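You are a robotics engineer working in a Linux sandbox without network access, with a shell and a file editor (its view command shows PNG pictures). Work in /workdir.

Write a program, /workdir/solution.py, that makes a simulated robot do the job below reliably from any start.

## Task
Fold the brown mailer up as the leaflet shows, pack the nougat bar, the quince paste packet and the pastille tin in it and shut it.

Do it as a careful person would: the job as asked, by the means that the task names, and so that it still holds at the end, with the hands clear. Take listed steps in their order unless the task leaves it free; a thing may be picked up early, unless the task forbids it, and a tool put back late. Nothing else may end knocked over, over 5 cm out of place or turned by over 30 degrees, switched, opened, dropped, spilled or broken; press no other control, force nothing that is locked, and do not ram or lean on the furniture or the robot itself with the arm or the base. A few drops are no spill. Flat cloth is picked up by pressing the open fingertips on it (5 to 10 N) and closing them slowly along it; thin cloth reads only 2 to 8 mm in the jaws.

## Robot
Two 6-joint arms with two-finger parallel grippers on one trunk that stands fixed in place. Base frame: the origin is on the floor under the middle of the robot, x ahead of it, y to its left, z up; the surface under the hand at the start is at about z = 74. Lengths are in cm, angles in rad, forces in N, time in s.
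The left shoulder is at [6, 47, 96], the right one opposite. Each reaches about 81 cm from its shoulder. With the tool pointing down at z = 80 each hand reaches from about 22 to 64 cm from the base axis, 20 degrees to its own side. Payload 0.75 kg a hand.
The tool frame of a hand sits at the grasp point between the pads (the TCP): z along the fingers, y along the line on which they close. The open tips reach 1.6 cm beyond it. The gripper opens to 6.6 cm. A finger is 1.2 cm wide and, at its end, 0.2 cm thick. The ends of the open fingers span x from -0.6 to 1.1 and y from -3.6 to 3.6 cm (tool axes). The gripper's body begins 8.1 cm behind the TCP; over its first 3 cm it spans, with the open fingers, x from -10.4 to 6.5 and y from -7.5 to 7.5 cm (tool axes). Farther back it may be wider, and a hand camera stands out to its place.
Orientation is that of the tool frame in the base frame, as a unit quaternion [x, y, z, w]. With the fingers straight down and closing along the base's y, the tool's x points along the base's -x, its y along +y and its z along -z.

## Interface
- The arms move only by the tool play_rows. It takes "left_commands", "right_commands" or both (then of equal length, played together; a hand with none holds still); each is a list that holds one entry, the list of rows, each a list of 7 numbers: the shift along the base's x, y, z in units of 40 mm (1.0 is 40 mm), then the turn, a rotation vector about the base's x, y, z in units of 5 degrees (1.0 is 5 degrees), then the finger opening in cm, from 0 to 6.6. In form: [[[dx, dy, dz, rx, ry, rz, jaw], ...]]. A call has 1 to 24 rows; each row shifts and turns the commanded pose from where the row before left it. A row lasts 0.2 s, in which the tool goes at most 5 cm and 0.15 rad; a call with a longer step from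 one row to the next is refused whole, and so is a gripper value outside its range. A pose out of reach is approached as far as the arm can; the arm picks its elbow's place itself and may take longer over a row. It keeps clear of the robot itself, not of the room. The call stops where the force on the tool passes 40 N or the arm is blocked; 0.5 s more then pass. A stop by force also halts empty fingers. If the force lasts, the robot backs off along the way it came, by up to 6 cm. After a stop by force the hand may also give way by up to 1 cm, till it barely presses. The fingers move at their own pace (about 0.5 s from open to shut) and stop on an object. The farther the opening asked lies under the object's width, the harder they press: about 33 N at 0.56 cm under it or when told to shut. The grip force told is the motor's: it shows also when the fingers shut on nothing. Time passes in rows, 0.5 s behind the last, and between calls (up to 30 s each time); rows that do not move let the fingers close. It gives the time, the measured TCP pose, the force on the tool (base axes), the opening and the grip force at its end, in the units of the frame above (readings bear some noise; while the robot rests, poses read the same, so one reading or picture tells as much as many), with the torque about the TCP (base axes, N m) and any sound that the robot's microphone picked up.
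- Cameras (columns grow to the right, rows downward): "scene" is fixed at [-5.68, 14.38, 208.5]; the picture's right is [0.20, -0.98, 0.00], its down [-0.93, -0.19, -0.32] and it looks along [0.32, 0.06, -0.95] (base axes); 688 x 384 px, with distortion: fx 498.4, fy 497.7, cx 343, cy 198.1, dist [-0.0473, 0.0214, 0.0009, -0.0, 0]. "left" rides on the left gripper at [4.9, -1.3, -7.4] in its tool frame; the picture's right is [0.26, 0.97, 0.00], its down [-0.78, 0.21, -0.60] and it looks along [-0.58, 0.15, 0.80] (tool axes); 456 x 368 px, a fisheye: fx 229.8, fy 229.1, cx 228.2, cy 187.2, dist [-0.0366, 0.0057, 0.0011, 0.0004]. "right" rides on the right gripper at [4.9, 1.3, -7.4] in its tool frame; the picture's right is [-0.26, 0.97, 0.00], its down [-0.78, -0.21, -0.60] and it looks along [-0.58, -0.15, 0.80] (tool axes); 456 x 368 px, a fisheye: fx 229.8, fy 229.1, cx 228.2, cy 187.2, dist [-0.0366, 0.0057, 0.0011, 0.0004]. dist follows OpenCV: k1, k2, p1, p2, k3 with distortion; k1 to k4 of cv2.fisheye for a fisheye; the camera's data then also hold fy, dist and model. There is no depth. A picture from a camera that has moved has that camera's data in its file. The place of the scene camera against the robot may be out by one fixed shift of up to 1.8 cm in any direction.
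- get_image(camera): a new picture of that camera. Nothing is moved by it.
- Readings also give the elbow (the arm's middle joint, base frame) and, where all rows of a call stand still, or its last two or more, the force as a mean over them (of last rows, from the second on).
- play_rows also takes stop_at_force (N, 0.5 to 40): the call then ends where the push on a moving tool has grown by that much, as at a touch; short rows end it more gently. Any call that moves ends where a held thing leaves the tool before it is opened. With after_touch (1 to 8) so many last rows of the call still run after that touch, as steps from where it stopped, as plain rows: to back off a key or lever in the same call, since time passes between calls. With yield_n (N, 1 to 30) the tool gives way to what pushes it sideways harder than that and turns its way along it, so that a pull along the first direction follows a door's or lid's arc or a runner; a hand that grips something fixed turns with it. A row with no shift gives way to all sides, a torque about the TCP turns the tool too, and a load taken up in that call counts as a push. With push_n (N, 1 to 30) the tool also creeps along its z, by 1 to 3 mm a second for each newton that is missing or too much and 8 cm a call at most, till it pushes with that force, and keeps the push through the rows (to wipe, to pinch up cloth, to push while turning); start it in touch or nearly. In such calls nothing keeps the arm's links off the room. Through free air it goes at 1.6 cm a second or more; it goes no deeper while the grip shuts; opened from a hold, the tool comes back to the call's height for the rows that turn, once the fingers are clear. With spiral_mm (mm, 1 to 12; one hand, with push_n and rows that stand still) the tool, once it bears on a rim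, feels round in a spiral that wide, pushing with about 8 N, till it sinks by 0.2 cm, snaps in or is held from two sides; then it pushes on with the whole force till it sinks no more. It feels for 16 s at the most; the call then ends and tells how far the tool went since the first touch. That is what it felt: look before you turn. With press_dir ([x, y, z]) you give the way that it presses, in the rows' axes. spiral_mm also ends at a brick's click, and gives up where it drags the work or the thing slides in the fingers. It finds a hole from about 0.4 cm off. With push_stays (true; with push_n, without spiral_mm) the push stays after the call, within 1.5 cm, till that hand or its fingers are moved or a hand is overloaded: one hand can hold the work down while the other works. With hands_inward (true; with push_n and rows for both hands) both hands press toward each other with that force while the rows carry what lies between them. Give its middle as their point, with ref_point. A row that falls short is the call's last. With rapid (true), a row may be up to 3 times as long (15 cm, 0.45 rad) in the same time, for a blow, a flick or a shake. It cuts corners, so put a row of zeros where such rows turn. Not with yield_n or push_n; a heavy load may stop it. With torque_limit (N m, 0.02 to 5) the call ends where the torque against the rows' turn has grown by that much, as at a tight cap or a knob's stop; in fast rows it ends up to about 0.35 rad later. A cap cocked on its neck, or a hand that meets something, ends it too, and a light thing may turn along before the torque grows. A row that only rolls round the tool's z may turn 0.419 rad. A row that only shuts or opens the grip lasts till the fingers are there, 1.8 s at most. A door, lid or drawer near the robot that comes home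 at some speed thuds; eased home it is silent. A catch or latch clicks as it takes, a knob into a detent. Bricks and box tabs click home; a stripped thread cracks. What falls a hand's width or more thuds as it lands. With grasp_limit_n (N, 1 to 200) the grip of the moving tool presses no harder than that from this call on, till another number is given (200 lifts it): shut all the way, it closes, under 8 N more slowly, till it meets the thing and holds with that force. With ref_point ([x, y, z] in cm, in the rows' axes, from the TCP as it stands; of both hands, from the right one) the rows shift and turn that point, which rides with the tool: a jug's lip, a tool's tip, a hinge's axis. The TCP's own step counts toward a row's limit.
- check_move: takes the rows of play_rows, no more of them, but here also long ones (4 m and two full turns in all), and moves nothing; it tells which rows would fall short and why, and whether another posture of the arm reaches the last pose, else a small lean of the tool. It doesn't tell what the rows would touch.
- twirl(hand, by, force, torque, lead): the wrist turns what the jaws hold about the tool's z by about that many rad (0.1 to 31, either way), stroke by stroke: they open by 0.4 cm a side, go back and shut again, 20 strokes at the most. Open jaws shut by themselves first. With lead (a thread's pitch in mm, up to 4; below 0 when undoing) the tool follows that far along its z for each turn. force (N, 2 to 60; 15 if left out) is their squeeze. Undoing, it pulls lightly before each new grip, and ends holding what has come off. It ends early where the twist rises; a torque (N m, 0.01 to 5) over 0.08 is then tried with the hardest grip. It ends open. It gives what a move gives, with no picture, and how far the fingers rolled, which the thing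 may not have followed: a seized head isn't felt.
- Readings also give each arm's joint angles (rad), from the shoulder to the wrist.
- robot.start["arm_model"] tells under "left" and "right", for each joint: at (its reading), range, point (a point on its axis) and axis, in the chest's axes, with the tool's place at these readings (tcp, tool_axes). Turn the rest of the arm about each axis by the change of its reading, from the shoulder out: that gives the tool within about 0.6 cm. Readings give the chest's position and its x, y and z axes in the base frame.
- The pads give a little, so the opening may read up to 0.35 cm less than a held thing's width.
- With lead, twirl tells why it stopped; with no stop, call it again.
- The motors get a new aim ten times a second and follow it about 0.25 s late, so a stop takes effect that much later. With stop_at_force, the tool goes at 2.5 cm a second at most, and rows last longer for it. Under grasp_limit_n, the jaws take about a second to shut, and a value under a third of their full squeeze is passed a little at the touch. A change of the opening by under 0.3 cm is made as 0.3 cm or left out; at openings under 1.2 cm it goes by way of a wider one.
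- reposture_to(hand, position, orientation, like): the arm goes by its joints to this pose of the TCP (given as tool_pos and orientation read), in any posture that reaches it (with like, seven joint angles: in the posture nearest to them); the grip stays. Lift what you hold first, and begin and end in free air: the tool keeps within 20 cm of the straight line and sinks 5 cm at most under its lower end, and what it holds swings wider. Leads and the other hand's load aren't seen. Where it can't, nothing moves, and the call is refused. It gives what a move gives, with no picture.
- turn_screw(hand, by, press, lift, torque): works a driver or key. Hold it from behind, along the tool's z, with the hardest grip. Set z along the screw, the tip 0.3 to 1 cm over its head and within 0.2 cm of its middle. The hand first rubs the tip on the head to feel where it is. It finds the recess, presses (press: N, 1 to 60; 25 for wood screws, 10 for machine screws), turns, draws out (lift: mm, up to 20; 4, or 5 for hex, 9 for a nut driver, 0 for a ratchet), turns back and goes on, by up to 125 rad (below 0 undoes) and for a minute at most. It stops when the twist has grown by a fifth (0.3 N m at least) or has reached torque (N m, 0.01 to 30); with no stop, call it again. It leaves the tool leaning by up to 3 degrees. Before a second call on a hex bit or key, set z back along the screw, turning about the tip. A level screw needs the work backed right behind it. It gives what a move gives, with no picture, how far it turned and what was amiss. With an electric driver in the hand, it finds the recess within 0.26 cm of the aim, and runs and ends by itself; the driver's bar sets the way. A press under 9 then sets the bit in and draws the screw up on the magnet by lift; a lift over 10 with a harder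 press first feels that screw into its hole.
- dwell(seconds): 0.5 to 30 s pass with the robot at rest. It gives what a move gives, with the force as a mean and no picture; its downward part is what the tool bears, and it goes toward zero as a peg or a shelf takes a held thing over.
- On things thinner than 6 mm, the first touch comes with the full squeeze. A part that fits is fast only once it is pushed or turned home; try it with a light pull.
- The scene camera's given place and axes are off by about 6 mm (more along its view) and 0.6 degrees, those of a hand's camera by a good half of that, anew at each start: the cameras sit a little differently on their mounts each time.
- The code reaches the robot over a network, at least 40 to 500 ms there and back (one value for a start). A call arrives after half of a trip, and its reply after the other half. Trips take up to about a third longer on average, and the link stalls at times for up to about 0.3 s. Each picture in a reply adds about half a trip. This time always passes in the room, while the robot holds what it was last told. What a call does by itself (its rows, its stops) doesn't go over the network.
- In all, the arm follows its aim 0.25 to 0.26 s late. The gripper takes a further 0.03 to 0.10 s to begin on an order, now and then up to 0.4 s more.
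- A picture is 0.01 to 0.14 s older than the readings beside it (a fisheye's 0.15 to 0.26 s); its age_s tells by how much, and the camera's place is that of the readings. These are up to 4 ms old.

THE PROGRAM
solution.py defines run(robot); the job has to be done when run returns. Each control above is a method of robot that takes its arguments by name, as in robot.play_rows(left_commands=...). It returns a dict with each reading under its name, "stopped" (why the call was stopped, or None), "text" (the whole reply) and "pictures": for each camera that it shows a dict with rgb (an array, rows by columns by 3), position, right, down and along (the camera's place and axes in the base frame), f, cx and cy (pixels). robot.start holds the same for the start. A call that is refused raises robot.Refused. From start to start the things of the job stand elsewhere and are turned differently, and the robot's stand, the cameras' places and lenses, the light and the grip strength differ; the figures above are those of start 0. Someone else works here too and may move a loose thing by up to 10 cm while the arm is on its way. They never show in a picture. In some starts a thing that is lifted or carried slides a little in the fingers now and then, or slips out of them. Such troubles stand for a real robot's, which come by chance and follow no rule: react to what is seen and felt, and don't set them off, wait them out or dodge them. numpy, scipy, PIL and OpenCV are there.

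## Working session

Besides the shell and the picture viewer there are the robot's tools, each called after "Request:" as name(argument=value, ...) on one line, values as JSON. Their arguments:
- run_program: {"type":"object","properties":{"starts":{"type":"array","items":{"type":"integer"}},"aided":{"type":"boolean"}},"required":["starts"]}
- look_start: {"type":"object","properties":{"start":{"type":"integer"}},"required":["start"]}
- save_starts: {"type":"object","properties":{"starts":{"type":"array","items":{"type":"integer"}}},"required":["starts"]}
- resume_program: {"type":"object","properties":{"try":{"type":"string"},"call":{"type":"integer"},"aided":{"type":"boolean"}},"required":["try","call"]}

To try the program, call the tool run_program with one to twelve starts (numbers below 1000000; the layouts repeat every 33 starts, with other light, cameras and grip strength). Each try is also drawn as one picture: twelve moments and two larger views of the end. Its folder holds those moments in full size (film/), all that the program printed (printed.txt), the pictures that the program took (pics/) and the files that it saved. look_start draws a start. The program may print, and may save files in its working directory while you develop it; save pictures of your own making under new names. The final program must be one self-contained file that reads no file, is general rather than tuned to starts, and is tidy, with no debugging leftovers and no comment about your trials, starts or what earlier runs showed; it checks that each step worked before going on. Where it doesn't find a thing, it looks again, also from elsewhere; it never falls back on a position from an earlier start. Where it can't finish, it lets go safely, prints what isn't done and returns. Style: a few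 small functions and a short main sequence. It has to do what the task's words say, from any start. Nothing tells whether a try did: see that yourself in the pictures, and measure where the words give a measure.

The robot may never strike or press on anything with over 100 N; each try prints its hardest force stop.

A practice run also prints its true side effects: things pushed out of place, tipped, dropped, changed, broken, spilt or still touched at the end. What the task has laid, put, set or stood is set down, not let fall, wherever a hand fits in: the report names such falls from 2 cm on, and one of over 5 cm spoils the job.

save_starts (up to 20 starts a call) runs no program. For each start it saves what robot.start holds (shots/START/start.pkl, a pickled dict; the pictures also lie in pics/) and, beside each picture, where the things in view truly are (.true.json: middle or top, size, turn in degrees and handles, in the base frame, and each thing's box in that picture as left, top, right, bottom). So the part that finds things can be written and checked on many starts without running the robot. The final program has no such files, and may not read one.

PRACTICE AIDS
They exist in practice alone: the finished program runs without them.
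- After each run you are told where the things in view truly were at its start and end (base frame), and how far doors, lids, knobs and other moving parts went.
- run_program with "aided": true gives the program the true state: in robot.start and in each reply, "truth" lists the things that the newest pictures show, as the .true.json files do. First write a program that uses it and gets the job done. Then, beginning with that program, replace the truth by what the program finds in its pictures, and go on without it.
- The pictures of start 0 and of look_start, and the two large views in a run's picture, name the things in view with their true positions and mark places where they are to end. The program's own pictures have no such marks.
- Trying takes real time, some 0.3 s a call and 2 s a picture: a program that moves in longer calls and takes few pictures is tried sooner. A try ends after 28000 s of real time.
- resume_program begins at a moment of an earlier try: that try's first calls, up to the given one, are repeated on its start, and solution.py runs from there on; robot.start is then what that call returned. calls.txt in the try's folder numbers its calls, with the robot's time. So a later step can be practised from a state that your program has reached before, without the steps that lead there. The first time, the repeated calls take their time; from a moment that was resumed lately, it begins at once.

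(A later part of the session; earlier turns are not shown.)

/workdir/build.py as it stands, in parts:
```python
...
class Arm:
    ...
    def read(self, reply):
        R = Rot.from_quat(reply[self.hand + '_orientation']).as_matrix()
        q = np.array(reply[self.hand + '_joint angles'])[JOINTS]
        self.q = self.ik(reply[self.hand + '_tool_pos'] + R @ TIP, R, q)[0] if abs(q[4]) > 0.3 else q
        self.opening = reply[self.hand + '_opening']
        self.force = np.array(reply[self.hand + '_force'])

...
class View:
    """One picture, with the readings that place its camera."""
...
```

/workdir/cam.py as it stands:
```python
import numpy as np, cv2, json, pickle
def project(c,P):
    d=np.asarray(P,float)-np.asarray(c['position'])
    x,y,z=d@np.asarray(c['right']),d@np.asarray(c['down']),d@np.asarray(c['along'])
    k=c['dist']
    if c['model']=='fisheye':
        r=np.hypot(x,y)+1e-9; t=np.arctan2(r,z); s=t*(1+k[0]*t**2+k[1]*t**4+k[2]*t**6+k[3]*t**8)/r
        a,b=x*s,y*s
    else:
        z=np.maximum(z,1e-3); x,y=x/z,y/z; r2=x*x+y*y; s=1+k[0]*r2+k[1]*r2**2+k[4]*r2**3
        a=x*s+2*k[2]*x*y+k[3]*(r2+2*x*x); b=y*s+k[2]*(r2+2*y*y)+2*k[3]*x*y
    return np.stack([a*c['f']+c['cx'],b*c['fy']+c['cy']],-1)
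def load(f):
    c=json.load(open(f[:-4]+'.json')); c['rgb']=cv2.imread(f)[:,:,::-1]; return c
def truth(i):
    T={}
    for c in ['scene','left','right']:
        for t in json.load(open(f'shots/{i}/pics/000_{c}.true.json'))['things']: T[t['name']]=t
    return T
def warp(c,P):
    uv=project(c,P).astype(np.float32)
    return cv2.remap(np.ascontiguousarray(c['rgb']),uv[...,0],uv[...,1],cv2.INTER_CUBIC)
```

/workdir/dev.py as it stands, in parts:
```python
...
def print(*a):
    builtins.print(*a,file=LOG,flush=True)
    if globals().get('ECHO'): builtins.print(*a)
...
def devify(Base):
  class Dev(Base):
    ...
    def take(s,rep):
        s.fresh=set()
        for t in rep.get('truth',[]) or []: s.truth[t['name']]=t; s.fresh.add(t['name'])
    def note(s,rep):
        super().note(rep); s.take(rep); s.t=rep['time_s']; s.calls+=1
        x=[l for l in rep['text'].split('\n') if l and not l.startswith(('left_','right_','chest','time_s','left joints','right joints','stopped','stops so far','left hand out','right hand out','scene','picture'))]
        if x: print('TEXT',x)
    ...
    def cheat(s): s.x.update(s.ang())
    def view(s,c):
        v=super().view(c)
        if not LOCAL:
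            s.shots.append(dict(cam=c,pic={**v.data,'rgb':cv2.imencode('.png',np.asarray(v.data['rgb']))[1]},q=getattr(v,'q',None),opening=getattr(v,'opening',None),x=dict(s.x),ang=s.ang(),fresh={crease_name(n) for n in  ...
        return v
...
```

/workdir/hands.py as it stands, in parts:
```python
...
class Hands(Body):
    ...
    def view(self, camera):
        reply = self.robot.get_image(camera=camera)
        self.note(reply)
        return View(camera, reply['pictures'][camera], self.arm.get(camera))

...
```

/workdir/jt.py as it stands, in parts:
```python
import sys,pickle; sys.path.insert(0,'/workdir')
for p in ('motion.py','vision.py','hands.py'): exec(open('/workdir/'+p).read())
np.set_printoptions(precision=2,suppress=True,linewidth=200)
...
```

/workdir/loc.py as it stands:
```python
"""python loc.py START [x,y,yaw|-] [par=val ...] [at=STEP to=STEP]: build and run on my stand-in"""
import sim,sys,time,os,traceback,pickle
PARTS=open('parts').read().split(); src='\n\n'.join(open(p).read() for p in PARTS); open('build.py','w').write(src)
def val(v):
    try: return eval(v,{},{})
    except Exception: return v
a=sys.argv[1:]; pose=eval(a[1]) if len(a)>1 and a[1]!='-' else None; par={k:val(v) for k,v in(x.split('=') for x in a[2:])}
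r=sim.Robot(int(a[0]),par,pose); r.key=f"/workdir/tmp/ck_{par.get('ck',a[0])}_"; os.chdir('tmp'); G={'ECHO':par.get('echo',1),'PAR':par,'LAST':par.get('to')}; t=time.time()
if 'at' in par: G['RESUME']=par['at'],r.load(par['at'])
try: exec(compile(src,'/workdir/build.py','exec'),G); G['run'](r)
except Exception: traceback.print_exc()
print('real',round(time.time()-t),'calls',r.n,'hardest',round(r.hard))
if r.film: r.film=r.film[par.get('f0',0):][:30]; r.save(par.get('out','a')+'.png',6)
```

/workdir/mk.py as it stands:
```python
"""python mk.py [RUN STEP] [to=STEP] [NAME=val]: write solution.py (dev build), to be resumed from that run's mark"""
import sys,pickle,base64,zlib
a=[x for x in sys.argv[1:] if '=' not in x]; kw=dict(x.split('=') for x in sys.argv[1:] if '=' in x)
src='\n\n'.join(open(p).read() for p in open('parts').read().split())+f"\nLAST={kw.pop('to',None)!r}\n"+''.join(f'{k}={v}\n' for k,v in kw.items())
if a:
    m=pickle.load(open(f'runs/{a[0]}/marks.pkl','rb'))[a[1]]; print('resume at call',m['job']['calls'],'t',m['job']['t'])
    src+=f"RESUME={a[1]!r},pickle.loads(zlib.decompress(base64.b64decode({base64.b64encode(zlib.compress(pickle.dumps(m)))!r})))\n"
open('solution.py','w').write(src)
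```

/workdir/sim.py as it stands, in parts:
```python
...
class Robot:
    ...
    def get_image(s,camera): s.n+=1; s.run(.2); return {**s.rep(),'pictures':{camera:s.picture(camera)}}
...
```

```bash
cd /workdir; cat vision.py; cat sim.py
```

```text
TABLE = 74.0
CARD = 0.27


def panels():
    """The blank's panels as (parent, outline), in cm with u to the right and v toward the lid.

    Outlines run anticlockwise and begin with their crease."""
    found = {
        'base': (None, [(-9.33, -5.65), (9.33, -5.65), (9.33, 5.65), (-9.33, 5.65)]),
        'front': ('base', [(9, -5.65), (-9, -5.65), (-9, -12.1), (9, -12.1)]),
        'back': ('base', [(-9, 5.65), (9, 5.65), (9, 12.14), (-9, 12.14)]),
        'lid': ('back', [(-8.25, 12.14), (8.25, 12.14), (8.25, 23.1), (-8.25, 23.1)]),
        'tuck': ('lid', [(-7.85, 23.1), (7.85, 23.1), (7.75, 27.6), (7.1, 28.7), (5.9, 29.15), (-5.9, 29.15),
                         (-7.1, 28.7), (-7.75, 27.6)])}
    ear = [(9, 12.0), (9, 6.0), (14.35, 6.05), (14.35, 10.35), (12.2, 11.7)]
    half = {
        'outer': ('base', [(9.33, 5.8), (9.33, -5.8), (15.84, -5.8), (15.84, 5.8)]),
        'top': ('outer', [(15.84, 5.45), (15.84, -5.45), (16.5, -5.45), (16.5, 5.45)]),
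        'inner': ('top', [(16.5, 5.4), (16.5, -5.4), (22.92, -5.1), (22.92, 5.1)]),
        'front ear': ('front', [(u, -v) for u, v in ear[1::-1] + ear[:1:-1]]),
        'back ear': ('back', ear),
        'wing': ('lid', [(8.25, 22.65), (8.25, 12.55), (9.5, 12.7), (10.6, 13.3), (11.9, 14.3), (13, 15.7),
                         (13.9, 17.1), (13.9, 20.6)])}
    for name, (parent, outline) in half.items():
        mirrored = [(-u, v) for u, v in outline[1::-1] + outline[:1:-1]]
        for side, points in (('right ', outline), ('left ', mirrored)):
            found[side + name] = (side + parent if parent in half else parent, points)
    return {name: (parent, np.array(points, float)) for name, (parent, points) in found.items()}


PANELS = panels()
CREASES = list(PANELS)[1:]


def rim(outline, gap=0.5):
    """Points along an outline, with the outward normal at each."""
    points, normals = [], []
    for a, b in zip(outline, np.roll(outline, -1, 0)):
        n = max(1, int(np.linalg.norm(b - a) / gap))
        t = unit(b - a)
        points += [(*(a + (b - a) * (k + 0.5) / n), 0) for k in range(n)]
        normals += [(t[1], -t[0], 0)] * n
    return np.array(points), np.array(normals)


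RIMS = {name: rim(outline) for name, (_, outline) in PANELS.items()}


def fold(x):
    """Where each panel lies, as (R, t) for points of the flat blank, given the pose and the creases in x."""
    u, v, z, yaw = x['pose']
    place = {'base': (turn(Z, yaw), np.array([u, v, z]))}
    for name in CREASES:
        parent, outline = PANELS[name]
        R, t = place[parent]
        hinge, bend = np.array([*outline[0], CARD / 2]), turn([*(outline[1] - outline[0]), 0], x[name])
        place[name] = R @ bend, t + R @ (hinge - bend @ hinge)
    return place


def cast(place, eye, points):
    """The first panel on the way from the eye to each point: how far (1 is at the point), and its normal."""
    near, normal = np.full(len(points), np.inf), np.zeros((len(points), 3))
    for name, (R, t) in place.items():
        outline = PANELS[name][1]
        origin, rays = (eye - t) @ R, (points - eye) @ R
        far = (CARD / 2 - origin[2]) / (rays[:, 2] + 1e-12)
        hits = origin[:2] + rays[:, :2] * far[:, None]
        edges = np.roll(outline, -1, 0) - outline
        inward = np.c_[-edges[:, 1], edges[:, 0]] / np.linalg.norm(edges, axis=1)[:, None]
        first = np.all(hits @ inward.T > (outline * inward).sum(1) - 0.12, axis=1) & (far > 0) & (far < near)
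        near[first], normal[first] = far[first], R[:, 2]
    return near, normal


class View:
    """One picture, with the readings that place its camera."""

    def __init__(self, name, picture, arm=None):
        self.name, self.data, self.arm = name, picture, arm
        self.at = np.array(picture['position'], float)
        self.axes = np.array([picture[k] for k in ('right', 'down', 'along')], float).T
        self.rgb = cv2.GaussianBlur(np.asarray(picture['rgb'], np.float32), (0, 0), 0.7)
        self.light = self.rgb.mean(-1)
        self.warm = (self.rgb[..., 0] - self.rgb[..., 2]) / (self.rgb.sum(-1) + 15)
        if arm:
            self.q, self.opening = arm.q, arm.opening
            tip, R, _ = arm.fk(arm.q)
            self.at, self.axes = (self.at - tip) @ R, R.T @ self.axes

    def camera(self, x):
        """The camera's place and axes in the base frame."""
        if not self.arm:
            return self.at + x['scene'][:3], Rot.from_rotvec(x['scene'][3:]).as_matrix() @ self.axes
        tip, R, _ = self.arm.fk(self.q + x[self.name + ' joints'])
        return tip + R @ (self.at + x[self.name + ' mount']), R @ self.axes

    def project(self, camera, points):
        a, b, depth = np.moveaxis((points - camera[0]) @ camera[1], -1, 0)
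        k = self.data['dist']
        if self.data['model'] == 'fisheye':
            r = np.hypot(a, b) + 1e-9
            t = np.arctan2(r, depth)
            scale = t * np.polyval([k[3], k[2], k[1], k[0], 1], t * t) / r
            a, b = a * scale, b * scale
        else:
            a, b = a / depth, b / depth
            r2 = a * a + b * b
            scale = np.polyval([k[4], k[1], k[0], 1], r2)
            a, b = (a * scale + 2 * k[2] * a * b + k[3] * (r2 + 2 * a * a),
                    b * scale + 2 * k[3] * a * b + k[2] * (r2 + 2 * b * b))
        return np.stack([a * self.data['f'] + self.data['cx'], b * self.data['fy'] + self.data['cy']], -1)

    def across(self, camera, points, along, outward):
        """The pixels of points on an edge, and the edge's outward normal in the picture."""
        pixels = self.project(camera, points)
        t = self.project(camera, points + 0.05 * along) - pixels
        normal = t[:, ::-1] * [1, -1] / (np.linalg.norm(t, axis=1)[:, None] + 1e-9)
        out = ((self.project(camera, points + 0.05 * outward) - pixels) * normal).sum(1)
        return pixels, normal * np.where(out < 0, -1, 1)[:, None]

    def profiles(self, image, pixels, normal, reach):
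        """The image just inside and just outside of each place up to `reach` pixels across an edge."""
        steps = np.arange(-reach - 1.5, reach + 1.6, 0.5)
        grid = (pixels[:, None] + normal[:, None] * steps[:, None]).astype(np.float32)
        values = cv2.remap(image, grid[..., 0], grid[..., 1], cv2.INTER_LINEAR)
        return steps[3:-3], values[:, :-6], values[:, 6:]


def finger_edges(opening):
    """Points on the outline of the two fingers' ends from TIP, the way along it and the way out of it."""
    found = []
    for s in (-1, 1):
        near, far = (np.array([x, s * (opening / 2 - 0.07), 1.35]) - TIP for x in (0.98, -0.04))
        for p, along, out, span in ((far, near - far, (0, -s, 1), np.linspace(0.2, 0.8, 7)),
                                    (near, (0.18, s * 0.5, -1), (1, s, 0), np.linspace(0.3, 3, 9)),
                                    (far, (-0.35, s * 0.09, -1), (-1, -s, 0), np.linspace(0.3, 3, 9))):
            found += [(p + np.array(along) * t, along, out) for t in span]
    return np.array(found, float).transpose(1, 0, 2)


def camera_mount(views):
    """How far a hand's camera sits off its stated place, from where the open fingers show."""
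    shift = np.zeros(3)
    for reach in (24, 16, 10, 5, 3):
        found = []
        for view in views:
            points, along, out = finger_edges(view.opening)
            pixels, normal = view.across((view.at + shift, view.axes), points, along, out)
            steps, inside, outside = view.profiles(view.light, pixels, normal, reach)
            step = (outside - inside) / (outside + inside + 60)
            good = step.max(1) > 0.05
            found.append((view, points[good], (pixels + normal * steps[step.argmax(1), None])[good], normal[good]))

        def misses(s):
            return np.concatenate([((v.project((v.at + s, v.axes), p) - seen) * n).sum(1) for v, p, seen, n in found] + [s])
        shift = least_squares(misses, shift, loss='cauchy', f_scale=max(0.6, reach / 5)).x
    return shift


def card_edges(view, x, reach, names=PANELS):
    """Match the panels' edges that should show with steps of colour or shade in the picture.

    Gives for each edge point its panel, its place on the blank, the matched pixel, the normal there and a weight."""
    place, camera = fold(x), view.camera(x)
    which = np.concatenate([[list(PANELS).index(n)] * len(RIMS[n][0]) for n in names])
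    flat, out = (np.vstack([RIMS[n][k] for n in names]) for k in (0, 1))
    R, t = (np.array([place[n][k] for n in PANELS])[which] for k in (0, 1))
    out, face = np.einsum('nij,nj->ni', R, out), R[:, :, 2]
    sight = np.einsum('nij,nj->ni', R, flat) + t - camera[0]
    flat[:, 2] = CARD * (((sight * out).sum(1) > 0) == ((sight * face).sum(1) < 0))
    points = np.einsum('nij,nj->ni', R, flat) + t
    along, distance = np.cross(face, out), np.linalg.norm(sight, axis=1)
    aside = np.cross(sight, along)
    aside *= (np.sign((aside * out).sum(1)) / np.linalg.norm(aside, axis=1))[:, None]
    pixels, normal = view.across(camera, points, along, aside)
    behind, other = cast(place, camera[0], points + aside * 0.4)
    hidden = (1 - cast(place, camera[0], points + aside * 0.2)[0]) * distance > 0.8
    free, stepped = np.isinf(behind), np.abs((other * face).sum(1)) < 0.87
    steps, inside, outside = view.profiles(view.warm, pixels, normal, reach)
    _, lit, beyond = view.profiles(view.light, pixels, normal, reach)
    card = (inside > 0.07) & (inside < 0.33) & (lit > 25)
    colour = (inside - outside) / 0.05 * (outside < 0.11) * (beyond > 0.62 * lit)
    shade = np.abs(lit - beyond) / (lit + beyond + 10) / 0.04 * (outside > 0.07) * (outside < 0.33)
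    score = np.where(free[:, None], colour, shade) * card
    best = (np.minimum(score, 4 + 0.1 * score) * (1 - 0.3 * (steps / reach) ** 2)).argmax(1)
    shown = ~hidden & (free | stepped) & (view.profiles(view.light, pixels, normal, 0)[1][:, 0] > 12)
    weight = (score[np.arange(len(best)), best] > 1) * np.where(free, 1, 0.4)
    return [a[shown] for a in (which, flat, pixels + normal * steps[best, None], normal, weight)]


def fit(views, x, spread, reaches=(14, 8, 4, 2.5)):
    """Adjust the entries of x that `spread` names, with their uncertainties, till the model lies on the pictures.

    Gives the new x and the number of edge points that agree with it."""
    sizes = np.cumsum([np.size(x[k]) for k in spread])[:-1]
    scale = np.concatenate([np.broadcast_to(s, np.size(x[k])) for k, s in spread.items()])

    def state(d):
        return {**x, **{k: x[k] + part.reshape(np.shape(x[k])) for k, part in zip(spread, np.split(d * scale, sizes))}}

    def misses(d):
        y = state(d)
        place = fold(y)
        R, t = (np.array([place[n][k] for n in PANELS]) for k in (0, 1))
        return np.concatenate([((view.project(view.camera(y), np.einsum('nij,nj->ni', R[which], flat) + t[which])
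                                 - seen) * normal).sum(1) for view, (which, flat, seen, normal, _) in found])

    d = np.zeros(len(scale))
    for reach in reaches:
        found = [(view, card_edges(view, state(d), reach)) for view in views]
        weight = np.concatenate([edges[4] for _, edges in found])
        miss = misses(d)
        J = np.array([(misses(d + step) - miss) / 0.01 for step in np.eye(len(d)) * 0.01]).T
        start, width = d, reach
        for _ in range(12):
            width = max(0.8, reach / 6, width * 0.7)
            trust = 0.15 * weight / (1 + ((miss + J @ (d - start)) / width) ** 2) ** 2 / width
            d = np.linalg.solve(J.T * trust @ J + np.eye(len(d)), J.T * trust @ (J @ start - miss))
    return state(d), int(((np.abs(misses(d)) < 1.5) & (weight > 0)).sum())


def unknown():
    x = {name: 0.0 for name in CREASES}
    for hand in HANDS:
        x.update({hand + ' joints': np.zeros(6), hand + ' mount': np.zeros(3)})
    return {**x, 'scene': np.zeros(6), 'pose': np.array([0, 0, TABLE, 0.0])}
"""My own MuJoCo stand-in for the robot and the mailer (guessed physics), to debug paths before a real try."""
import os; os.environ['OPENBLAS_NUM_THREADS']='1'; os.environ['OMP_NUM_THREADS']='1'
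import pickle,sys,copy,time,numpy as np,mujoco,cv2
from scipy.spatial.transform import Rotation as Rot
from cam import truth
G={}; exec(open('/workdir/motion.py').read(),G); exec(open('/workdir/vision.py').read(),G)
Arm,PANELS,CREASES,TIP,JOINTS,turn,frame=(G[k] for k in 'Arm PANELS CREASES TIP JOINTS turn frame'.split())
KP=np.array([350,265,227,60,60,30.]); FR=KP*G['SLACK']; HANDS=('left','right')
GOODS={'nougat bar':(.06,'.75 .62 .12'),'quince paste packet':(.05,'.9 .4 .16'),'pastille tin':(.05,'.36 .24 .6')}
PAR=dict(k=0.004,keep=0.5,fric=5,rho=0.045,top=178,mu=0.45,muf=1.0,neg=-3)
f=lambda a,s=1:' '.join(f'{v*s:.6g}' for v in np.ravel(a))
quat=lambda R:f(np.roll(Rot.from_matrix(R).as_quat(),1))
def xml(start,T,par):
    A='';B='';ACT='';EQ=''
    for sg in(-1,1):
        A+=f'<mesh name="fin{sg}" vertex="{f([(x,sg*y,z) for z,xs,ys in((1.6,(-.15,.95),(0,.15)),(-3.4,(-1.8,1.9),(.4,2.5)),(-5,(-2.3,2.9),(.5,2.9)),(-8.1,(-3.2,2.5),(.8,3.6))) for x in xs for y in ys],.01)}"/>'
    for h in HANDS:
        a=Arm(start,h); s=''; tcp=a.tip0-a.R0@TIP; prev=np.zeros(3); col='contype="2" conaffinity="1" rgba=".2 .2 .21 1" mass="0" margin="0"'
        for j in range(6):
            s+=f'<body pos="{f(a.points[j]-prev,.01)}" gravcomp="1"><inertial pos="0 0 0" mass=".4" diaginertia=".002 .002 .002"/><joint name="{h}{j}" axis="{f(a.axes[j])}" ref="{a.q0[j]}" armature="{KP[j]*6e-4}" damping="{KP[j]*.1}" frictionloss="{FR[j]}" solreffriction=".004 1" solimpfriction=".999 .9999 .001"/>'; prev=a.points[j]
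            if j in(1,3,4): s+=f'<geom name="{h} link{j}" type="capsule" size=".03" fromto="{f(a.points[j-(j==3)]-prev,.01)} {f(a.points[j+1]-prev,.01)}" {col}/>'
            ACT+=f'<position name="{h}{j}" joint="{h}{j}" kp="{KP[j]}"/>'
        s+=f'<body name="{h}" pos="{f(tcp-prev,.01)}" quat="{quat(a.R0)}" gravcomp="1"><geom name="{h} rail" type="box" size=".02 .074 .014" pos="-.008 0 -.095" {col}/><geom name="{h} motor" type="box" size=".028 .03 .03" pos="0 0 -.125" {col}/><geom name="{h} d405" type="box" size=".04 .022 .016" pos="-.064 0 -.098" {col}/><geom name="{h} eye" type="box" size=".017 .02 .014" pos=".048 {.013*(1 if h=="right" else -1)} -.095" {col} group="3"/>'
        for sg in(-1,1):
            s+=f'<body gravcomp="1"><inertial pos="0 0 0" mass=".05" diaginertia="1e-4 1e-4 1e-4"/><joint name="{h}f{sg}" type="slide" axis="0 {sg} 0" armature=".5" damping="150" range="-.001 .034"/><geom name="{h} finger{sg}" type="mesh" mesh="fin{sg}" {col} friction="{par["muf"]}" condim="4"/></body>'
        EQ+=f'<joint joint1="{h}f1" joint2="{h}f-1" solref=".003 1" solimp=".99 .999 .001"/>'; ACT+=f'<position name="{h}f" joint="{h}f1" kp="23000" forcerange="-66 66"/>'
        B+=s+'</body>'*7
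    def panel(n,origin):
        nonlocal A
        p,o=PANELS[n]; here=np.array([*o[0],.135]) if p else np.zeros(3); area=cv2.contourArea(o.astype(np.float32)); L=np.linalg.norm(o[1]-o[0]); K=par['k']*L*57.3/100
        attr=f'name="{n}" mass="{area*par["rho"]/1000}" rgba=".68 .56 .39 1" friction="{par["mu"]}" contype="1" conaffinity="1"'
        if len(o)==4 and 'inner' not in n or n=='tuck': g=f'<geom type="box" pos="{f(np.r_[(o.max(0)+o.min(0))/2,.135]-here,.01)}" size="{f(np.r_[(o.max(0)-o.min(0))/2,.135],.01)}" {attr} {"group=%r"%"3" if n=="tuck" else ""}/>'
        else: g=f'<geom type="mesh" mesh="{n}" {attr}/>'
        A+=f'<mesh name="{n}" vertex="{f([np.r_[q,w]-here for q in o for w in(0,.27)],.01)}"/>'
        if n=='tuck': g+='<geom type="mesh" mesh="tuck" contype="0" conaffinity="0" mass="0" rgba=".68 .56 .39 1"/>'
        kids=''.join(panel(c,here) for c in PANELS if PANELS[c][0]==n)
        if not p: return g+kids
        hi=100 if n.endswith((' top',' inner')) else par['top']
        return f'<body name="{n}" pos="{f(here-origin,.01)}"><joint name="{n}" axis="{f([*(o[1]-o[0]),0])}" stiffness="{K}" damping="{K*.03}" armature="4e-6" frictionloss="{K*np.radians(par["fric"])}" solreffriction=".004 1" solimpfriction=".9999 .9999 .001" range="{f(np.radians([par["neg"],hi]))}" solreflimit=".004 1" solimplimit=".99 .999 .001"/>{g}{kids}</body>'
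    m=T['brown mailer']; B+=f'<body name="base" pos="{f([*m["centre"][:2],74],.01)}" quat="{quat(turn([0,0,1],m["yaw"]))}"><freejoint name="base"/>{panel("base",None)}</body>'
    for s,sg in(('left',-1),('right',1)): EQ+=f'<connect name="{s} tab" site1="{s} a" site2="{s} b" active="false" solref=".02 1"/>'; B=B.replace(f'<joint name="{s} inner"',f'<site name="{s} a" pos="{sg*.0642} {-sg*.054} 0"/><joint name="{s} inner"').replace('<freejoint name="base"/>',f'<freejoint name="base"/><site name="{s} b" pos="{sg*.0867} 0 .00225"/>')
    for n,(ms,c) in GOODS.items():
        t=T[n]; B+=f'<body name="{n}" pos="{f(t["centre"],.01)}" quat="{quat(turn([0,0,1],t["yaw"]))}"><freejoint name="{n}"/><geom name="{n}" type="box" size="{f(t["size"],.005)}" mass="{ms}" rgba="{c} 1" friction=".5" contype="1" conaffinity="1"/></body>'
    return f'''<mujoco><compiler angle="radian"/><option timestep=".001" integrator="implicitfast" cone="elliptic" impratio="10"/><default><geom solref=".003 1" solimp=".98 .999 .001" friction=".3"/></default><asset>{A}</asset><worldbody>
    <geom name="table" type="plane" size="2 2 .1" pos="0 0 .74" rgba=".58 .58 .6 1" contype="1" conaffinity="1"/><geom name="platform" type="box" size=".2 .6 .03" pos="-.04 0 .803" rgba=".18 .18 .19 1" contype="0" conaffinity="0"/>{B}</worldbody><equality>{EQ}</equality><actuator>{ACT}</actuator></mujoco>'''
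RAYS={}
def rays(c):
    key=(c['model'],c['f'],c['cx'])
    if key not in RAYS:
        H,W=c['rgb'].shape[:2]; u,v=np.meshgrid(np.arange(W),np.arange(H)); K=np.array([[c['f'],0,c['cx']],[0,c['fy'],c['cy']],[0,0,1]])
        if c['model']=='fisheye':
            a,b=(u-c['cx'])/c['f'],(v-c['cy'])/c['fy']; r=np.hypot(a,b)+1e-9; t=r.copy(); k=c['dist']
            for _ in range(8): t=r/np.polyval([k[3],k[2],k[1],k[0],1],t*t)
            RAYS[key]=np.dstack([a/r*np.sin(t),b/r*np.sin(t),np.cos(t)]),r<1.0
        else:
            p=cv2.undistortPoints(np.dstack([u,v]).reshape(-1,1,2).astype(float),K,np.array(c['dist'])).reshape(H,W,2); RAYS[key]=np.dstack([p,0*u+1]),u>=0
    return RAYS[key]
class Robot:
    class Refused(Exception): pass
    def __init__(s,i,par={},pose=None,seed=0,pics=True):
        st=pickle.load(open(f'/workdir/shots/{i%33}/start.pkl','rb')); T=truth(i%33); s.par={**PAR,**par}; s.rng=r=np.random.default_rng(i+seed)
        for n in GOODS: T.setdefault(n,dict(truth(0)[n],centre=[60,-20,74.8]))
        if pose:
            T['brown mailer'].update(centre=[pose[0],pose[1],74.1],yaw=pose[2])
            for n,c in zip(GOODS,((30,52),(28,-45),(42,50))): T[n].update(centre=[*c,74.8])
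        s.m=m=mujoco.MjModel.from_xml_string(xml(st,T,s.par)); s.d=d=mujoco.MjData(m); s.arm={h:Arm(st,h) for h in HANDS}; s.st=st; s.pics=pics
        s.qi={h:[m.joint(f'{h}{j}').qposadr[0] for j in range(6)] for h in HANDS}; s.ci=np.array([m.joint(n).qposadr[0] for n in CREASES]); s.top=np.zeros(len(CREASES))
        s.zero={h:r.normal(size=6)*np.radians([.4,.2,.3,.6,1.5,.8]) for h in HANDS}; s.mount={h:r.normal(size=3)*[.3,.22,.4] for h in HANDS}; s.scene=r.normal(size=6)*[.7,.7,.7,.006,.006,.006]
        s.cmd={};s.qc={};s.jaw={};s.cam={};s.stay={h:None for h in HANDS}; s.film=[]; s.warned=set(); s.n=0; s.hard=0
        for h,a in s.arm.items():
            s.qc[h]=a.q.copy(); p,R,_=a.fk(a.q); s.cmd[h]=(p-R@TIP,R); s.jaw[h]=6.6; d.qpos[s.qi[h]]=a.q+s.zero[h]
            for sg in(-1,1): d.joint(f'{h}f{sg}').qpos=.033
            c=st['pictures'][h]; s.cam[h]=(c['position']-s.cmd[h][0])@R,R.T@np.array([c[k] for k in('right','down','along')]).T
        s.run(.3); s.start={**st,**s.rep(),'pictures':{c:s.picture(c) for c in('left','right','scene')}}
    def store(s,name,mark):
        d=s.d; pickle.dump((mark,{k:getattr(d,k).copy() for k in('qpos','qvel','ctrl','eq_active','qacc_warmstart')},d.time,s.top,s.cmd,s.qc,s.jaw),open(s.key+name+'.pkl','wb'))
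    def load(s,name):
        mark,D,s.d.time,s.top,s.cmd,s.qc,s.jaw=pickle.load(open(s.key+name+'.pkl','rb'))
        for k,v in D.items(): getattr(s.d,k)[:]=v
        s.m.qpos_spring[s.ci]=s.par['keep']*s.top; mujoco.mj_forward(s.m,s.d); return mark
    def q(s,h): return s.d.qpos[s.qi[h]]-s.zero[h]
    def force(s,h,real=False):
        p,R,J=s.arm[h].fk(s.q(h)); J=J.copy(); J[:3]=(J[:3]+np.cross(J[3:].T,-R@TIP).T)/100
        tau=s.d.qfrc_constraint[s.qi[h]]
        tau=np.sign(tau)*np.maximum(abs(tau)-FR*1.05,0)+(0 if real else .7*np.clip(tau,-FR,FR))
        return np.linalg.solve(J@J.T+np.diag([0,0,0,1,1,1])*1e-3+1e-6*np.eye(6),J@tau)[:3]
    def run(s,t):
        m,d=s.m,s.d
        for _ in range(round(t/.02)):
            for h in HANDS:
                i=m.actuator(f'{h}0').id; goal=s.qc[h]+s.zero[h]; d.ctrl[i:i+6]=goal if d.time==0 else d.ctrl[i:i+6]+(goal-d.ctrl[i:i+6])*.17
                j=(s.jaw[h]-.56*(s.jaw[h]<.05))/200; d.ctrl[i+6]=j if d.time==0 else d.ctrl[i+6]+np.clip(j-d.ctrl[i+6],-.0014,.0014)
                if s.jaw[h]<.05 and d.joint(f'{h}f1').qpos[0]<.0002: d.ctrl[i+6]=0
            mujoco.mj_step(m,d,20); s.top=np.maximum(s.top,d.qpos[s.ci]); m.qpos_spring[s.ci]=s.par['keep']*s.top
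            for side in HANDS:
                e=m.equality(side+' tab').id
                if not d.eq_active[e] and np.linalg.norm(d.site(side+' a').xpos-d.site(side+' b').xpos)<.003: d.eq_active[e]=1; s.sound+=' a click'
        for c in d.contact:
            a,b=sorted([m.geom(c.geom1).name,m.geom(c.geom2).name],key=lambda n:not n.endswith(('rail','motor','d405','eye','link1','link3','link4')))
            if a.endswith(('rail','motor','d405','eye','link1','link3','link4')) and c.dist<0: s.warn(f'{a} touches {b}')
    sound=''
    def warn(s,w):
        if (w,s.n//3) not in s.warned: s.warned.add((w,s.n//3)); print(f'   !! call {s.n}: {w}')
    def clear(s):
        m=s.m; P=lambda h:[m.geom(f'{h} {n}').id for n in('rail','motor','d405','eye','finger1','finger-1','link3','link4')]
        for A,B,w in((P('left'),P('right'),'hands'),(P('left')+P('right'),[m.geom('platform').id],'platform')):
            x=min(mujoco.mj_geomDistance(m,s.d,a,b,.03,None) for a in A for b in B)
            if x<.02: s.warn(f'{w} near')
    def aim(s,h,p,R):
        a=s.arm[h]; q,miss=a.ik(p+R@TIP,R,s.qc[h])
        if miss>.1 or not a.allows(q): s.warn(f'{h} out of reach {q.round(2)}'); return False
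        if abs(q-s.qc[h]).max()>.25: s.warn(f'{h} fast joints {q.round(2)}')
        s.qc[h]=q; s.cmd[h]=(p,R); return True
    def play_rows(s,left_commands=None,right_commands=None,push_n=None,press_dir=None,push_stays=False,**kw):
        rows={h:r[0] for h,r in zip(HANDS,(left_commands,right_commands)) if r}; s.n+=1; s.sound=''; stopped=None; text=''
        for h in rows: s.stay[h]=None
        for k in range(len(next(iter(rows.values())))):
            for half in range(2):
                for h,r in rows.items():
                    row=np.array(r[k]); p,R=s.cmd[h]; p=p+row[:3]*2; s.jaw[h]=row[6]; assert np.linalg.norm(row[:3])<=1.2501 and np.linalg.norm(row[3:6])*5<=8.6
                    if push_n:
                        w=np.array(press_dir if press_dir is not None else R[:,2],float); w/=np.linalg.norm(w); p=p+w*np.clip((push_n+s.force(h,True)@w)*.02,-.25,.25)
                    if not s.aim(h,p,Rot.from_rotvec(np.radians(row[3:6])*2.5).as_matrix()@R): text='out of reach'
                s.run(.1)
            s.clear(); F=max(np.linalg.norm(s.force(h)) for h in rows); s.hard=max(s.hard,F)
            if F>40: stopped=f'force in row {k}'; s.warn(stopped)
            if stopped or text:
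                for h in (HANDS if stopped else rows): s.qc[h]=s.q(h); p,R,_=s.arm[h].fk(s.qc[h]); s.cmd[h]=(p-R@TIP,R)
                break
        s.run(.8); return s.rep(stopped,text+s.sound)
    def dwell(s,seconds): s.run(seconds); return s.rep()
    def truth(s):
        d=s.d; out=[]
        for n,name in [('base','brown mailer')]+[(n,n) for n in GOODS]:
            b=d.body(n); R=b.xmat.reshape(3,3); out.append(dict(name=name,centre=[round(float(v),1) for v in b.xpos*100+R[:,2]*.135*(n=='base')],yaw=np.degrees(np.arctan2(R[1,0],R[0,0])),tilt=np.degrees(np.arccos(min(1,R[2,2])))))
        for n in CREASES:
            name={'front':'front wall','back':'back wall','tuck':'tuck flap'}.get(n,n).replace('outer','outer wall').replace(' top',' wall top').replace('inner','inner wall').replace('wing','lid wing')
            out.append(dict(name='brown mailer '+name,now=float(np.degrees(d.joint(n).qpos[0]))))
        return out
    def rep(s,stopped=None,text=''):
        r=dict(time_s=round(s.d.time,1),text=text,stopped=stopped,truth=s.truth(),pictures={})
        for h,a in s.arm.items():
            p,R,_=a.fk(s.q(h)); q=np.zeros(7); q[JOINTS]=s.q(h); o=s.d.joint(f'{h}f1').qpos[0]*200
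            r.update({h+'_tool_pos':p-R@TIP,h+'_orientation':Rot.from_matrix(R).as_quat(),h+'_joint angles':q.round(3),h+'_opening':round(max(0,o),2),h+'_force':s.force(h),h+'_grasp_force':min(33,max(0,(o-s.jaw[h])*59))})
        return r
    def render(s,eye,D,groups=(1,1,1,0,0,0)):
        H,W=D.shape[:2]; n=H*W; g=np.zeros(n,np.int32); dist=np.zeros(n); nm=np.zeros(3*n)
        mujoco.mj_multiRay(s.m,s.d,np.array(eye)/100,np.ascontiguousarray(D).ravel(),np.array(groups,np.uint8),True,-1,g,dist,nm,n,5.)
        nm=nm.reshape(n,3); L=np.array([.35,-.45,.82]); shade=.62+.2*nm[:,2]+.28*np.maximum(nm@L,0)
        return (np.where(g[:,None]<0,.7,s.m.geom_rgba[g,:3]*shade[:,None])*255).reshape(H,W,3)
    def picture(s,name):
        c=dict(s.st['pictures'][name]); D,ok=rays(c)
        if name=='scene': eye=np.array(c['position'])+s.scene[:3]; A=Rot.from_rotvec(s.scene[3:]).as_matrix()@np.array([c[k] for k in('right','down','along')]).T
        else:
            p,R,_=s.arm[name].fk(s.q(name)); c['position']=p-R@TIP+R@s.cam[name][0]; c['right'],c['down'],c['along']=(R@s.cam[name][1]).T
            b=s.d.body(name); R=b.xmat.reshape(3,3); eye=b.xpos*100+R@(s.cam[name][0]+s.mount[name]+[0,0,.0]); A=R@s.cam[name][1]
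        c['rgb']=(s.render(eye,D@A.T)*ok[...,None]+s.rng.normal(size=D.shape)*2).clip(0,255).astype(np.uint8); return c
    def get_image(s,camera): s.n+=1; s.run(.2); return {**s.rep(),'pictures':{camera:s.picture(camera)}}
    def snap(s,tag,eye=(38,-34,30),at=(5,0,6),zoom=1.0):
        b=s.d.body('base'); R=b.xmat.reshape(3,3); B=turn([0,0,1],np.degrees(np.arctan2(R[1,0],R[0,0]))); z=B@(np.array(at)-eye); z=z/np.linalg.norm(z); x=np.cross(z,[0,0,1]); x/=np.linalg.norm(x)
        u,v=np.meshgrid(np.linspace(-.4,.4,300)/zoom,np.linspace(-.32,.32,240)/zoom); im=s.render(b.xpos*100+B@eye,z+u[...,None]*x+v[...,None]*np.cross(z,x),(1,1,1,1,0,0))
        im=im.clip(0,255).astype(np.uint8); im[cv2.Canny(im,12,30)>0]//=2; im=np.ascontiguousarray(im[:,:,::-1]); cv2.putText(im,tag[:34],(3,12),0,.42,(0,0,160),1); s.film.append(im)
    def save(s,path,cols=5):
        F=s.film+[s.film[0]*0]*(-len(s.film)%cols); cv2.imwrite(path,np.vstack([np.hstack(F[k:k+cols]) for k in range(0,len(F),cols)]))
if __name__=='__main__':
    t=time.time(); r=Robot(0,pose=(35,0,-90)); print(time.time()-t); t=time.time(); r.run(5); print(time.time()-t); r.snap('a'); print(time.time()-t)
    cv2.imwrite('tmp/a.png',np.hstack([r.start['pictures']['right']['rgb'][:,:,::-1],r.start['pictures']['scene']['rgb'][:368,:,::-1],cv2.resize(r.film[0],(460,368))])); print(r.truth()[:6])
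```

View /workdir/start0/pics/000_scene.png

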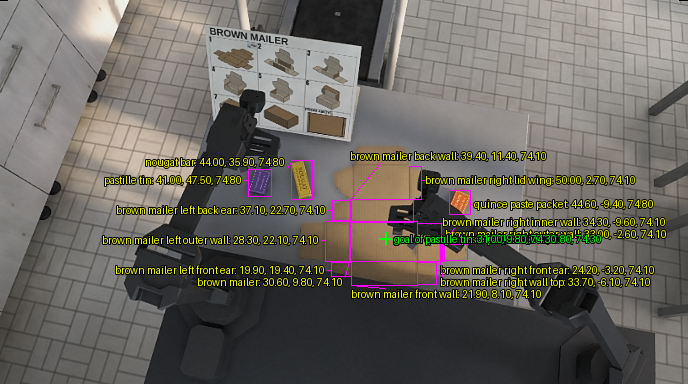

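```bash
cd /workdir; ls runs/015_start6 runs/015_start6/pics; cat runs/015_start6/calls.txt | cut -c1-300; cat runs/015_start6/pics/*.json | head -50 | cut -c1-600; grep -n "get_image" lib0.py prim.py exp2.py | head
```

```text
runs/015_start6:
calls.txt
film
film.png
log.txt
marks.pkl
pics
printed.txt
solution.py
views.pkl

runs/015_start6/pics:
000_left.json
000_left.png
000_right.json
000_right.png
000_scene.json
000_scene.png
002_left.json
002_left.png
1 2.4 s play_rows
2 2.5 s get_image
{"position": [28.01, 46.1, 106.85], "right": [-0.2573, 0.9663, 0.003], "down": [0.7811, 0.2061, 0.5895], "along": [0.569, 0.154, -0.8078], "f": 229.8, "cx": 228.2, "cy": 187.2, "fy": 229.1, "dist": [-0.0366, 0.0057, 0.0011, 0.0004], "model": "fisheye", "age_s": 0.226}{"position": [24.06, 3.16, 101.77], "right": [0.2525, 0.9675, -0.0125], "down": [0.7805, -0.196, 0.5936], "along": [0.5719, -0.1597, -0.8047], "f": 229.8, "cx": 228.2, "cy": 187.2, "fy": 229.1, "dist": [-0.0366, 0.0057, 0.0011, 0.0004], "model": "fisheye", "age_s": 0.202}{"position": [9.15, 3.64, 180.33], "right": [0.8205, -0.5717
lib0.py:65:        rep=s.take(s.r.get_image(camera=c)); return rep['pictures'][c]
```

```bash
cd /workdir; python - <<'E'
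import re
s=open('hands.py').read()
s=s.replace("""        reply = self.robot.get_image(camera=camera)
        self.note(reply)
        return View(camera, reply['pictures'][camera], self.arm.get(camera))""","""        return View(camera, self.picture(camera), self.arm.get(camera))

    def picture(self, camera):
        return self.robot.get_image(camera=camera)['pictures'][camera]""")
open('hands.py','w').write(s)
s=open('dev.py').read()
s=s.replace("""    def view(s,c):
""","""    def picture(s,c):
        rep=s.robot.get_image(camera=c); s.calls+=1; s.take(rep)
        if s.calls<3: print({k:(v if k!='truth' and k!='pictures' else '..') for k,v in rep.items()},list(rep['pictures'][c]))
        return rep['pictures'][c]
    def view(s,c):
""")
open('dev.py','w').write(s)
E
python loc.py 6 - to=place 2>&1 | tail -12 | cut -c1-200; python mk.py STOPS=5
```

```text
== place call 0 t 0
{'time_s': 2.9, 'text': '', 'stopped': None, 'truth': '..', 'pictures': '..', 'left_tool_pos': array([32.32, 25.69, 87.54]), 'left_orientation': array([ 0.03,  1.  , -0.04, -0.  ]), 'left_joint angles
calib 1121 [0.04 0.25 0.   0.37] [ 0.09  0.13 -0.31  0.01  1.33  1.02] [ 0.42  0.93 -0.75  0.23  0.56 -0.87]
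press l [14.  -0.   0.4] e [-0. -0.  0.] F [-1. -2. 13.] box[0.  0.3 0.4] 
dragged l [14.1  0.1  0.4] e [0.1 0.1 0. ] F [13. -8. 12.] box[ 0.2 -3.  -1.2] 
dragged r [12.8  0.7  0.2] e [-1.2  0.7  0. ] F [-15.   9.   4.] box[ 0.2 -3.  -1.2] 
  look 335 [0.2  0.26 0.   0.38]
== wing call 17 t 27.1
time 27.1
real 12 calls 17 hardest 30
```

Request:
run_program(starts=[6,26], aided=true)

```text
start 6: the program ran to its end; ended at 144 s after 80 calls; force stops 0; side effects: treat box left inner is still touched; picture: runs/016_start6/film.png
truly, at the start (base frame, cm): brown mailer middle [34.0, 12.4, 74.1], turned -94.0 degrees; nougat bar middle [26.1, 46.5, 74.8], turned 12.0 degrees; brown mailer inside top [34.4, 12.4, 74.3], turned -94.0 degrees; quince paste packet middle [24.4, -17.4, 74.8], turned -137.0 degrees; pastille tin middle [40.6, 44.3, 74.8], turned 46.0 degrees; brown mailer right outer wall middle [33.2, -0.1, 74.1], turned to -0.0 degrees (shut 90.0, open 0.0); brown mailer right front ear middle [24.5, 1.5, 74.1], turned to -0.0 degrees (shut 90.0, open 0.0); brown mailer right wall top middle [33.0, -3.7, 74.1], turned to 0.0 degrees (shut 90.0, open 0.0); brown mailer right inner wall middle [32.7, -7.2, 74.1], turned to 0.0 degrees (shut 90.0, open 0.0); brown mailer front wall middle [25.1, 13.0, 74.1], turned to 0.0 degrees (shut 90.0, open 0.0); brown mailer right back ear middle [42.0, 0.4, 74.1], turned to 0.0 degrees (shut 90.0, open 0.0); brown mailer back wall middle [42.9, 11.9, 74.1], turned to -0.0 degrees (shut 90.0, open 0.0); brown mailer left inner wall middle [35.3, 32.1, 74.1], turned to 0.0 degrees (shut 90.0, open 0.0); brown mailer right lid wing middle [51.0, 0.7, 74.1], turned to 0.0 degrees (shut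 90.0, open 0.0); brown mailer left front ear middle [26.0, 24.5, 74.1], turned to -0.0 degrees (shut 90.0, open 0.0); brown mailer left outer wall middle [34.8, 25.0, 74.1], turned to -0.0 degrees (shut 90.0, open 0.0)
truly, at the end (base frame, cm): brown mailer middle [32.7, -2.2, 74.5], turned -98.0 degrees; nougat bar middle [26.1, 46.5, 74.8], turned 12.0 degrees; brown mailer inside top [33.1, -2.2, 74.7], turned -98.0 degrees; quince paste packet middle [20.6, -19.2, 74.8], turned -133.0 degrees; pastille tin middle [40.6, 44.3, 74.8], turned 46.0 degrees; brown mailer left inner wall middle [35.4, 17.3, 74.1], turned to 0.2 degrees (shut 90.0, open 0.0); brown mailer left wall top middle [34.9, 13.9, 74.1], turned to 0.1 degrees (shut 90.0, open 0.0); brown mailer right lid wing middle [45.4, -14.2, 83.4], turned to 20.0 degrees (shut 90.0, open 0.0); brown mailer left outer wall middle [34.4, 10.3, 74.2], turned to 1.9 degrees (shut 90.0, open 0.0); brown mailer left back ear middle [42.2, 8.2, 76.1], turned to 0.9 degrees (shut 90.0, open 0.0); brown mailer left front ear middle [25.6, 10.4, 74.2], turned to 1.6 degrees (shut 90.0, open 0.0); brown mailer right back ear middle [39.6, -14.5, 76.4], turned to -18.9 degrees (shut 90.0, open 0.0); brown mailer lid middle [47.4, -3.9, 82.3], turned to 0.3 degrees (shut 90.0, open 0.0); brown mailer tuck flap middle [53.7, -4.6, 87.8], turned to 0.0 degrees (shut 90.0, open 0.0); brown mailer left lid wing middle [48.8, 6.6, 81.9], turned to 0.2 degrees (shut 90.0, open 0.0); brown mailer right wall top middle [30.5, -18.2, 75.0], turned to 0.1 degrees (shut 90.0, open 0.0)
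truly, parts that move: brown mailer right outer wall turns from 90 (shut) to 0 (open) degrees: -0 at the start, -1.2 to 1.8 on the way, -1.2 at the end; brown mailer right front ear turns from 90 (shut) to 0 (open) degrees: -0 at the start, -0 to 0.1 on the way, 0.1 at the end; brown mailer right wall top turns from 90 (shut) to 0 (open) degrees: 0 at the start, 0 to 0.1 on the way, 0.1 at the end; brown mailer right inner wall turns from 90 (shut) to 0 (open) degrees: 0 at the start, 0 to 0 on the way, -0 at the end; brown mailer front wall turns from 90 (shut) to 0 (open) degrees: 0 at the start, 0 to 1.2 on the way, 1.2 at the end; brown mailer right back ear turns from 90 (shut) to 0 (open) degrees: 0 at the start, -48.4 to 0 on the way, -18.9 at the end; brown mailer back wall turns from 90 (shut) to 0 (open) degrees: -0 at the start, -0 to 88.4 on the way, 40.3 at the end; brown mailer left inner wall turns from 90 (shut) to 0 (open) degrees: 0 at the start, 0 to 4.9 on the way, 0.2 at the end

start 26: the program ran to its end; ended at 51 s after 31 calls; force stops 0; side effects: treat box is still touched; picture: runs/016_start26/film.png
truly, at the start (base frame, cm): brown mailer middle [35.4, 8.8, 74.1], turned -106.0 degrees; nougat bar middle [24.3, 36.8, 74.8], turned -24.0 degrees; brown mailer inside top [35.8, 8.7, 74.3], turned -106.0 degrees; quince paste packet middle [24.2, -23.4, 74.8], turned -14.0 degrees; pastille tin middle [45.0, 44.9, 74.8], turned -174.0 degrees; brown mailer right outer wall middle [31.8, -3.3, 74.1], turned to -0.0 degrees (shut 90.0, open 0.0); brown mailer right back ear middle [40.6, -4.7, 74.1], turned to 0.0 degrees (shut 90.0, open 0.0); brown mailer right wall top middle [30.8, -6.7, 74.1], turned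 to 0.0 degrees (shut 90.0, open 0.0); brown mailer right inner wall middle [29.8, -10.1, 74.1], turned to 0.0 degrees (shut 90.0, open 0.0); brown mailer left inner wall middle [41.0, 27.7, 74.1], turned to 0.0 degrees (shut 90.0, open 0.0); brown mailer right front ear middle [23.7, 0.2, 74.1], turned to -0.0 degrees (shut 90.0, open 0.0); brown mailer back wall middle [43.9, 6.3, 74.1], turned to -0.0 degrees (shut 90.0, open 0.0); brown mailer right lid wing middle [49.3, -6.4, 74.1], turned to 0.0 degrees (shut 90.0, open 0.0); brown mailer left wall top middle [40.0, 24.3, 74.1], turned to 0.0 degrees (shut 90.0, open 0.0); brown mailer left front ear middle [30.2, 22.3, 74.1], turned to -0.0 degrees (shut 90.0, open 0.0); brown mailer left outer wall middle [38.9, 20.9, 74.1], turned to -0.0 degrees (shut 90.0, open 0.0)
truly, at the end (base frame, cm): brown mailer middle [37.3, 1.3, 74.1], turned -93.0 degrees; nougat bar middle [24.3, 36.8, 74.8], turned -24.0 degrees; brown mailer inside top [37.7, 1.3, 74.3], turned -93.0 degrees; quince paste packet middle [24.2, -23.4, 74.8], turned -14.0 degrees; pastille tin middle [45.0, 44.9, 74.8], turned -174.0 degrees; brown mailer left back ear middle [46.7, 12.3, 74.2], turned to 0.0 degrees (shut 90.0, open 0.0); brown mailer left outer wall middle [38.0, 13.9, 74.2], turned to 0.0 degrees (shut 90.0, open 0.0); brown mailer front wall middle [28.4, 1.8, 74.2], turned to 0.0 degrees (shut 90.0, open 0.0); brown mailer right front ear middle [27.9, -9.7, 74.2], turned to 0.0 degrees (shut 90.0, open 0.0); brown mailer left wall top middle [38.2, 17.4, 74.2], turned to 0.1 degrees (shut 90.0, open 0.0); brown mailer back wall middle [46.2, 0.8, 74.1], turned to 0.0 degrees (shut 90.0, open 0.0); brown mailer left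 inner wall middle [38.4, 21.0, 74.2], turned to -0.0 degrees (shut 90.0, open 0.0); brown mailer left front ear middle [29.2, 13.3, 74.2], turned to 0.0 degrees (shut 90.0, open 0.0); brown mailer left lid wing middle [55.5, 10.8, 74.2], turned to 0.0 degrees (shut 90.0, open 0.0); brown mailer right outer wall middle [36.6, -11.3, 74.2], turned to 0.0 degrees (shut 90.0, open 0.0); brown mailer lid middle [54.9, 0.3, 74.2], turned to -0.0 degrees (shut 90.0, open 0.0)
truly, parts that move: brown mailer right outer wall turns from 90 (shut) to 0 (open) degrees: -0 at the start, -0 to -0 on the way, 0 at the end; brown mailer right back ear turns from 90 (shut) to 0 (open) degrees: 0 at the start, 0 to 0 on the way, 0 at the end; brown mailer right wall top turns from 90 (shut) to 0 (open) degrees: 0 at the start, 0 to 0.1 on the way, 0.1 at the end; brown mailer right inner wall turns from 90 (shut) to 0 (open) degrees: 0 at the start, 0 to 0 on the way, -0 at the end; brown mailer left inner wall turns from 90 (shut) to 0 (open) degrees: 0 at the start, 0 to 0 on the way, -0 at the end; brown mailer right front ear turns from 90 (shut) to 0 (open) degrees: -0 at the start, -0 to -0 on the way, 0 at the end; brown mailer back wall turns from 90 (shut) to 0 (open) degrees: -0 at the start, -0 to -0 on the way, 0 at the end; brown mailer right lid wing turns from 90 (shut) to 0 (open) degrees: 0 at the start, 0 to 0 on the way, 0 at the end
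```

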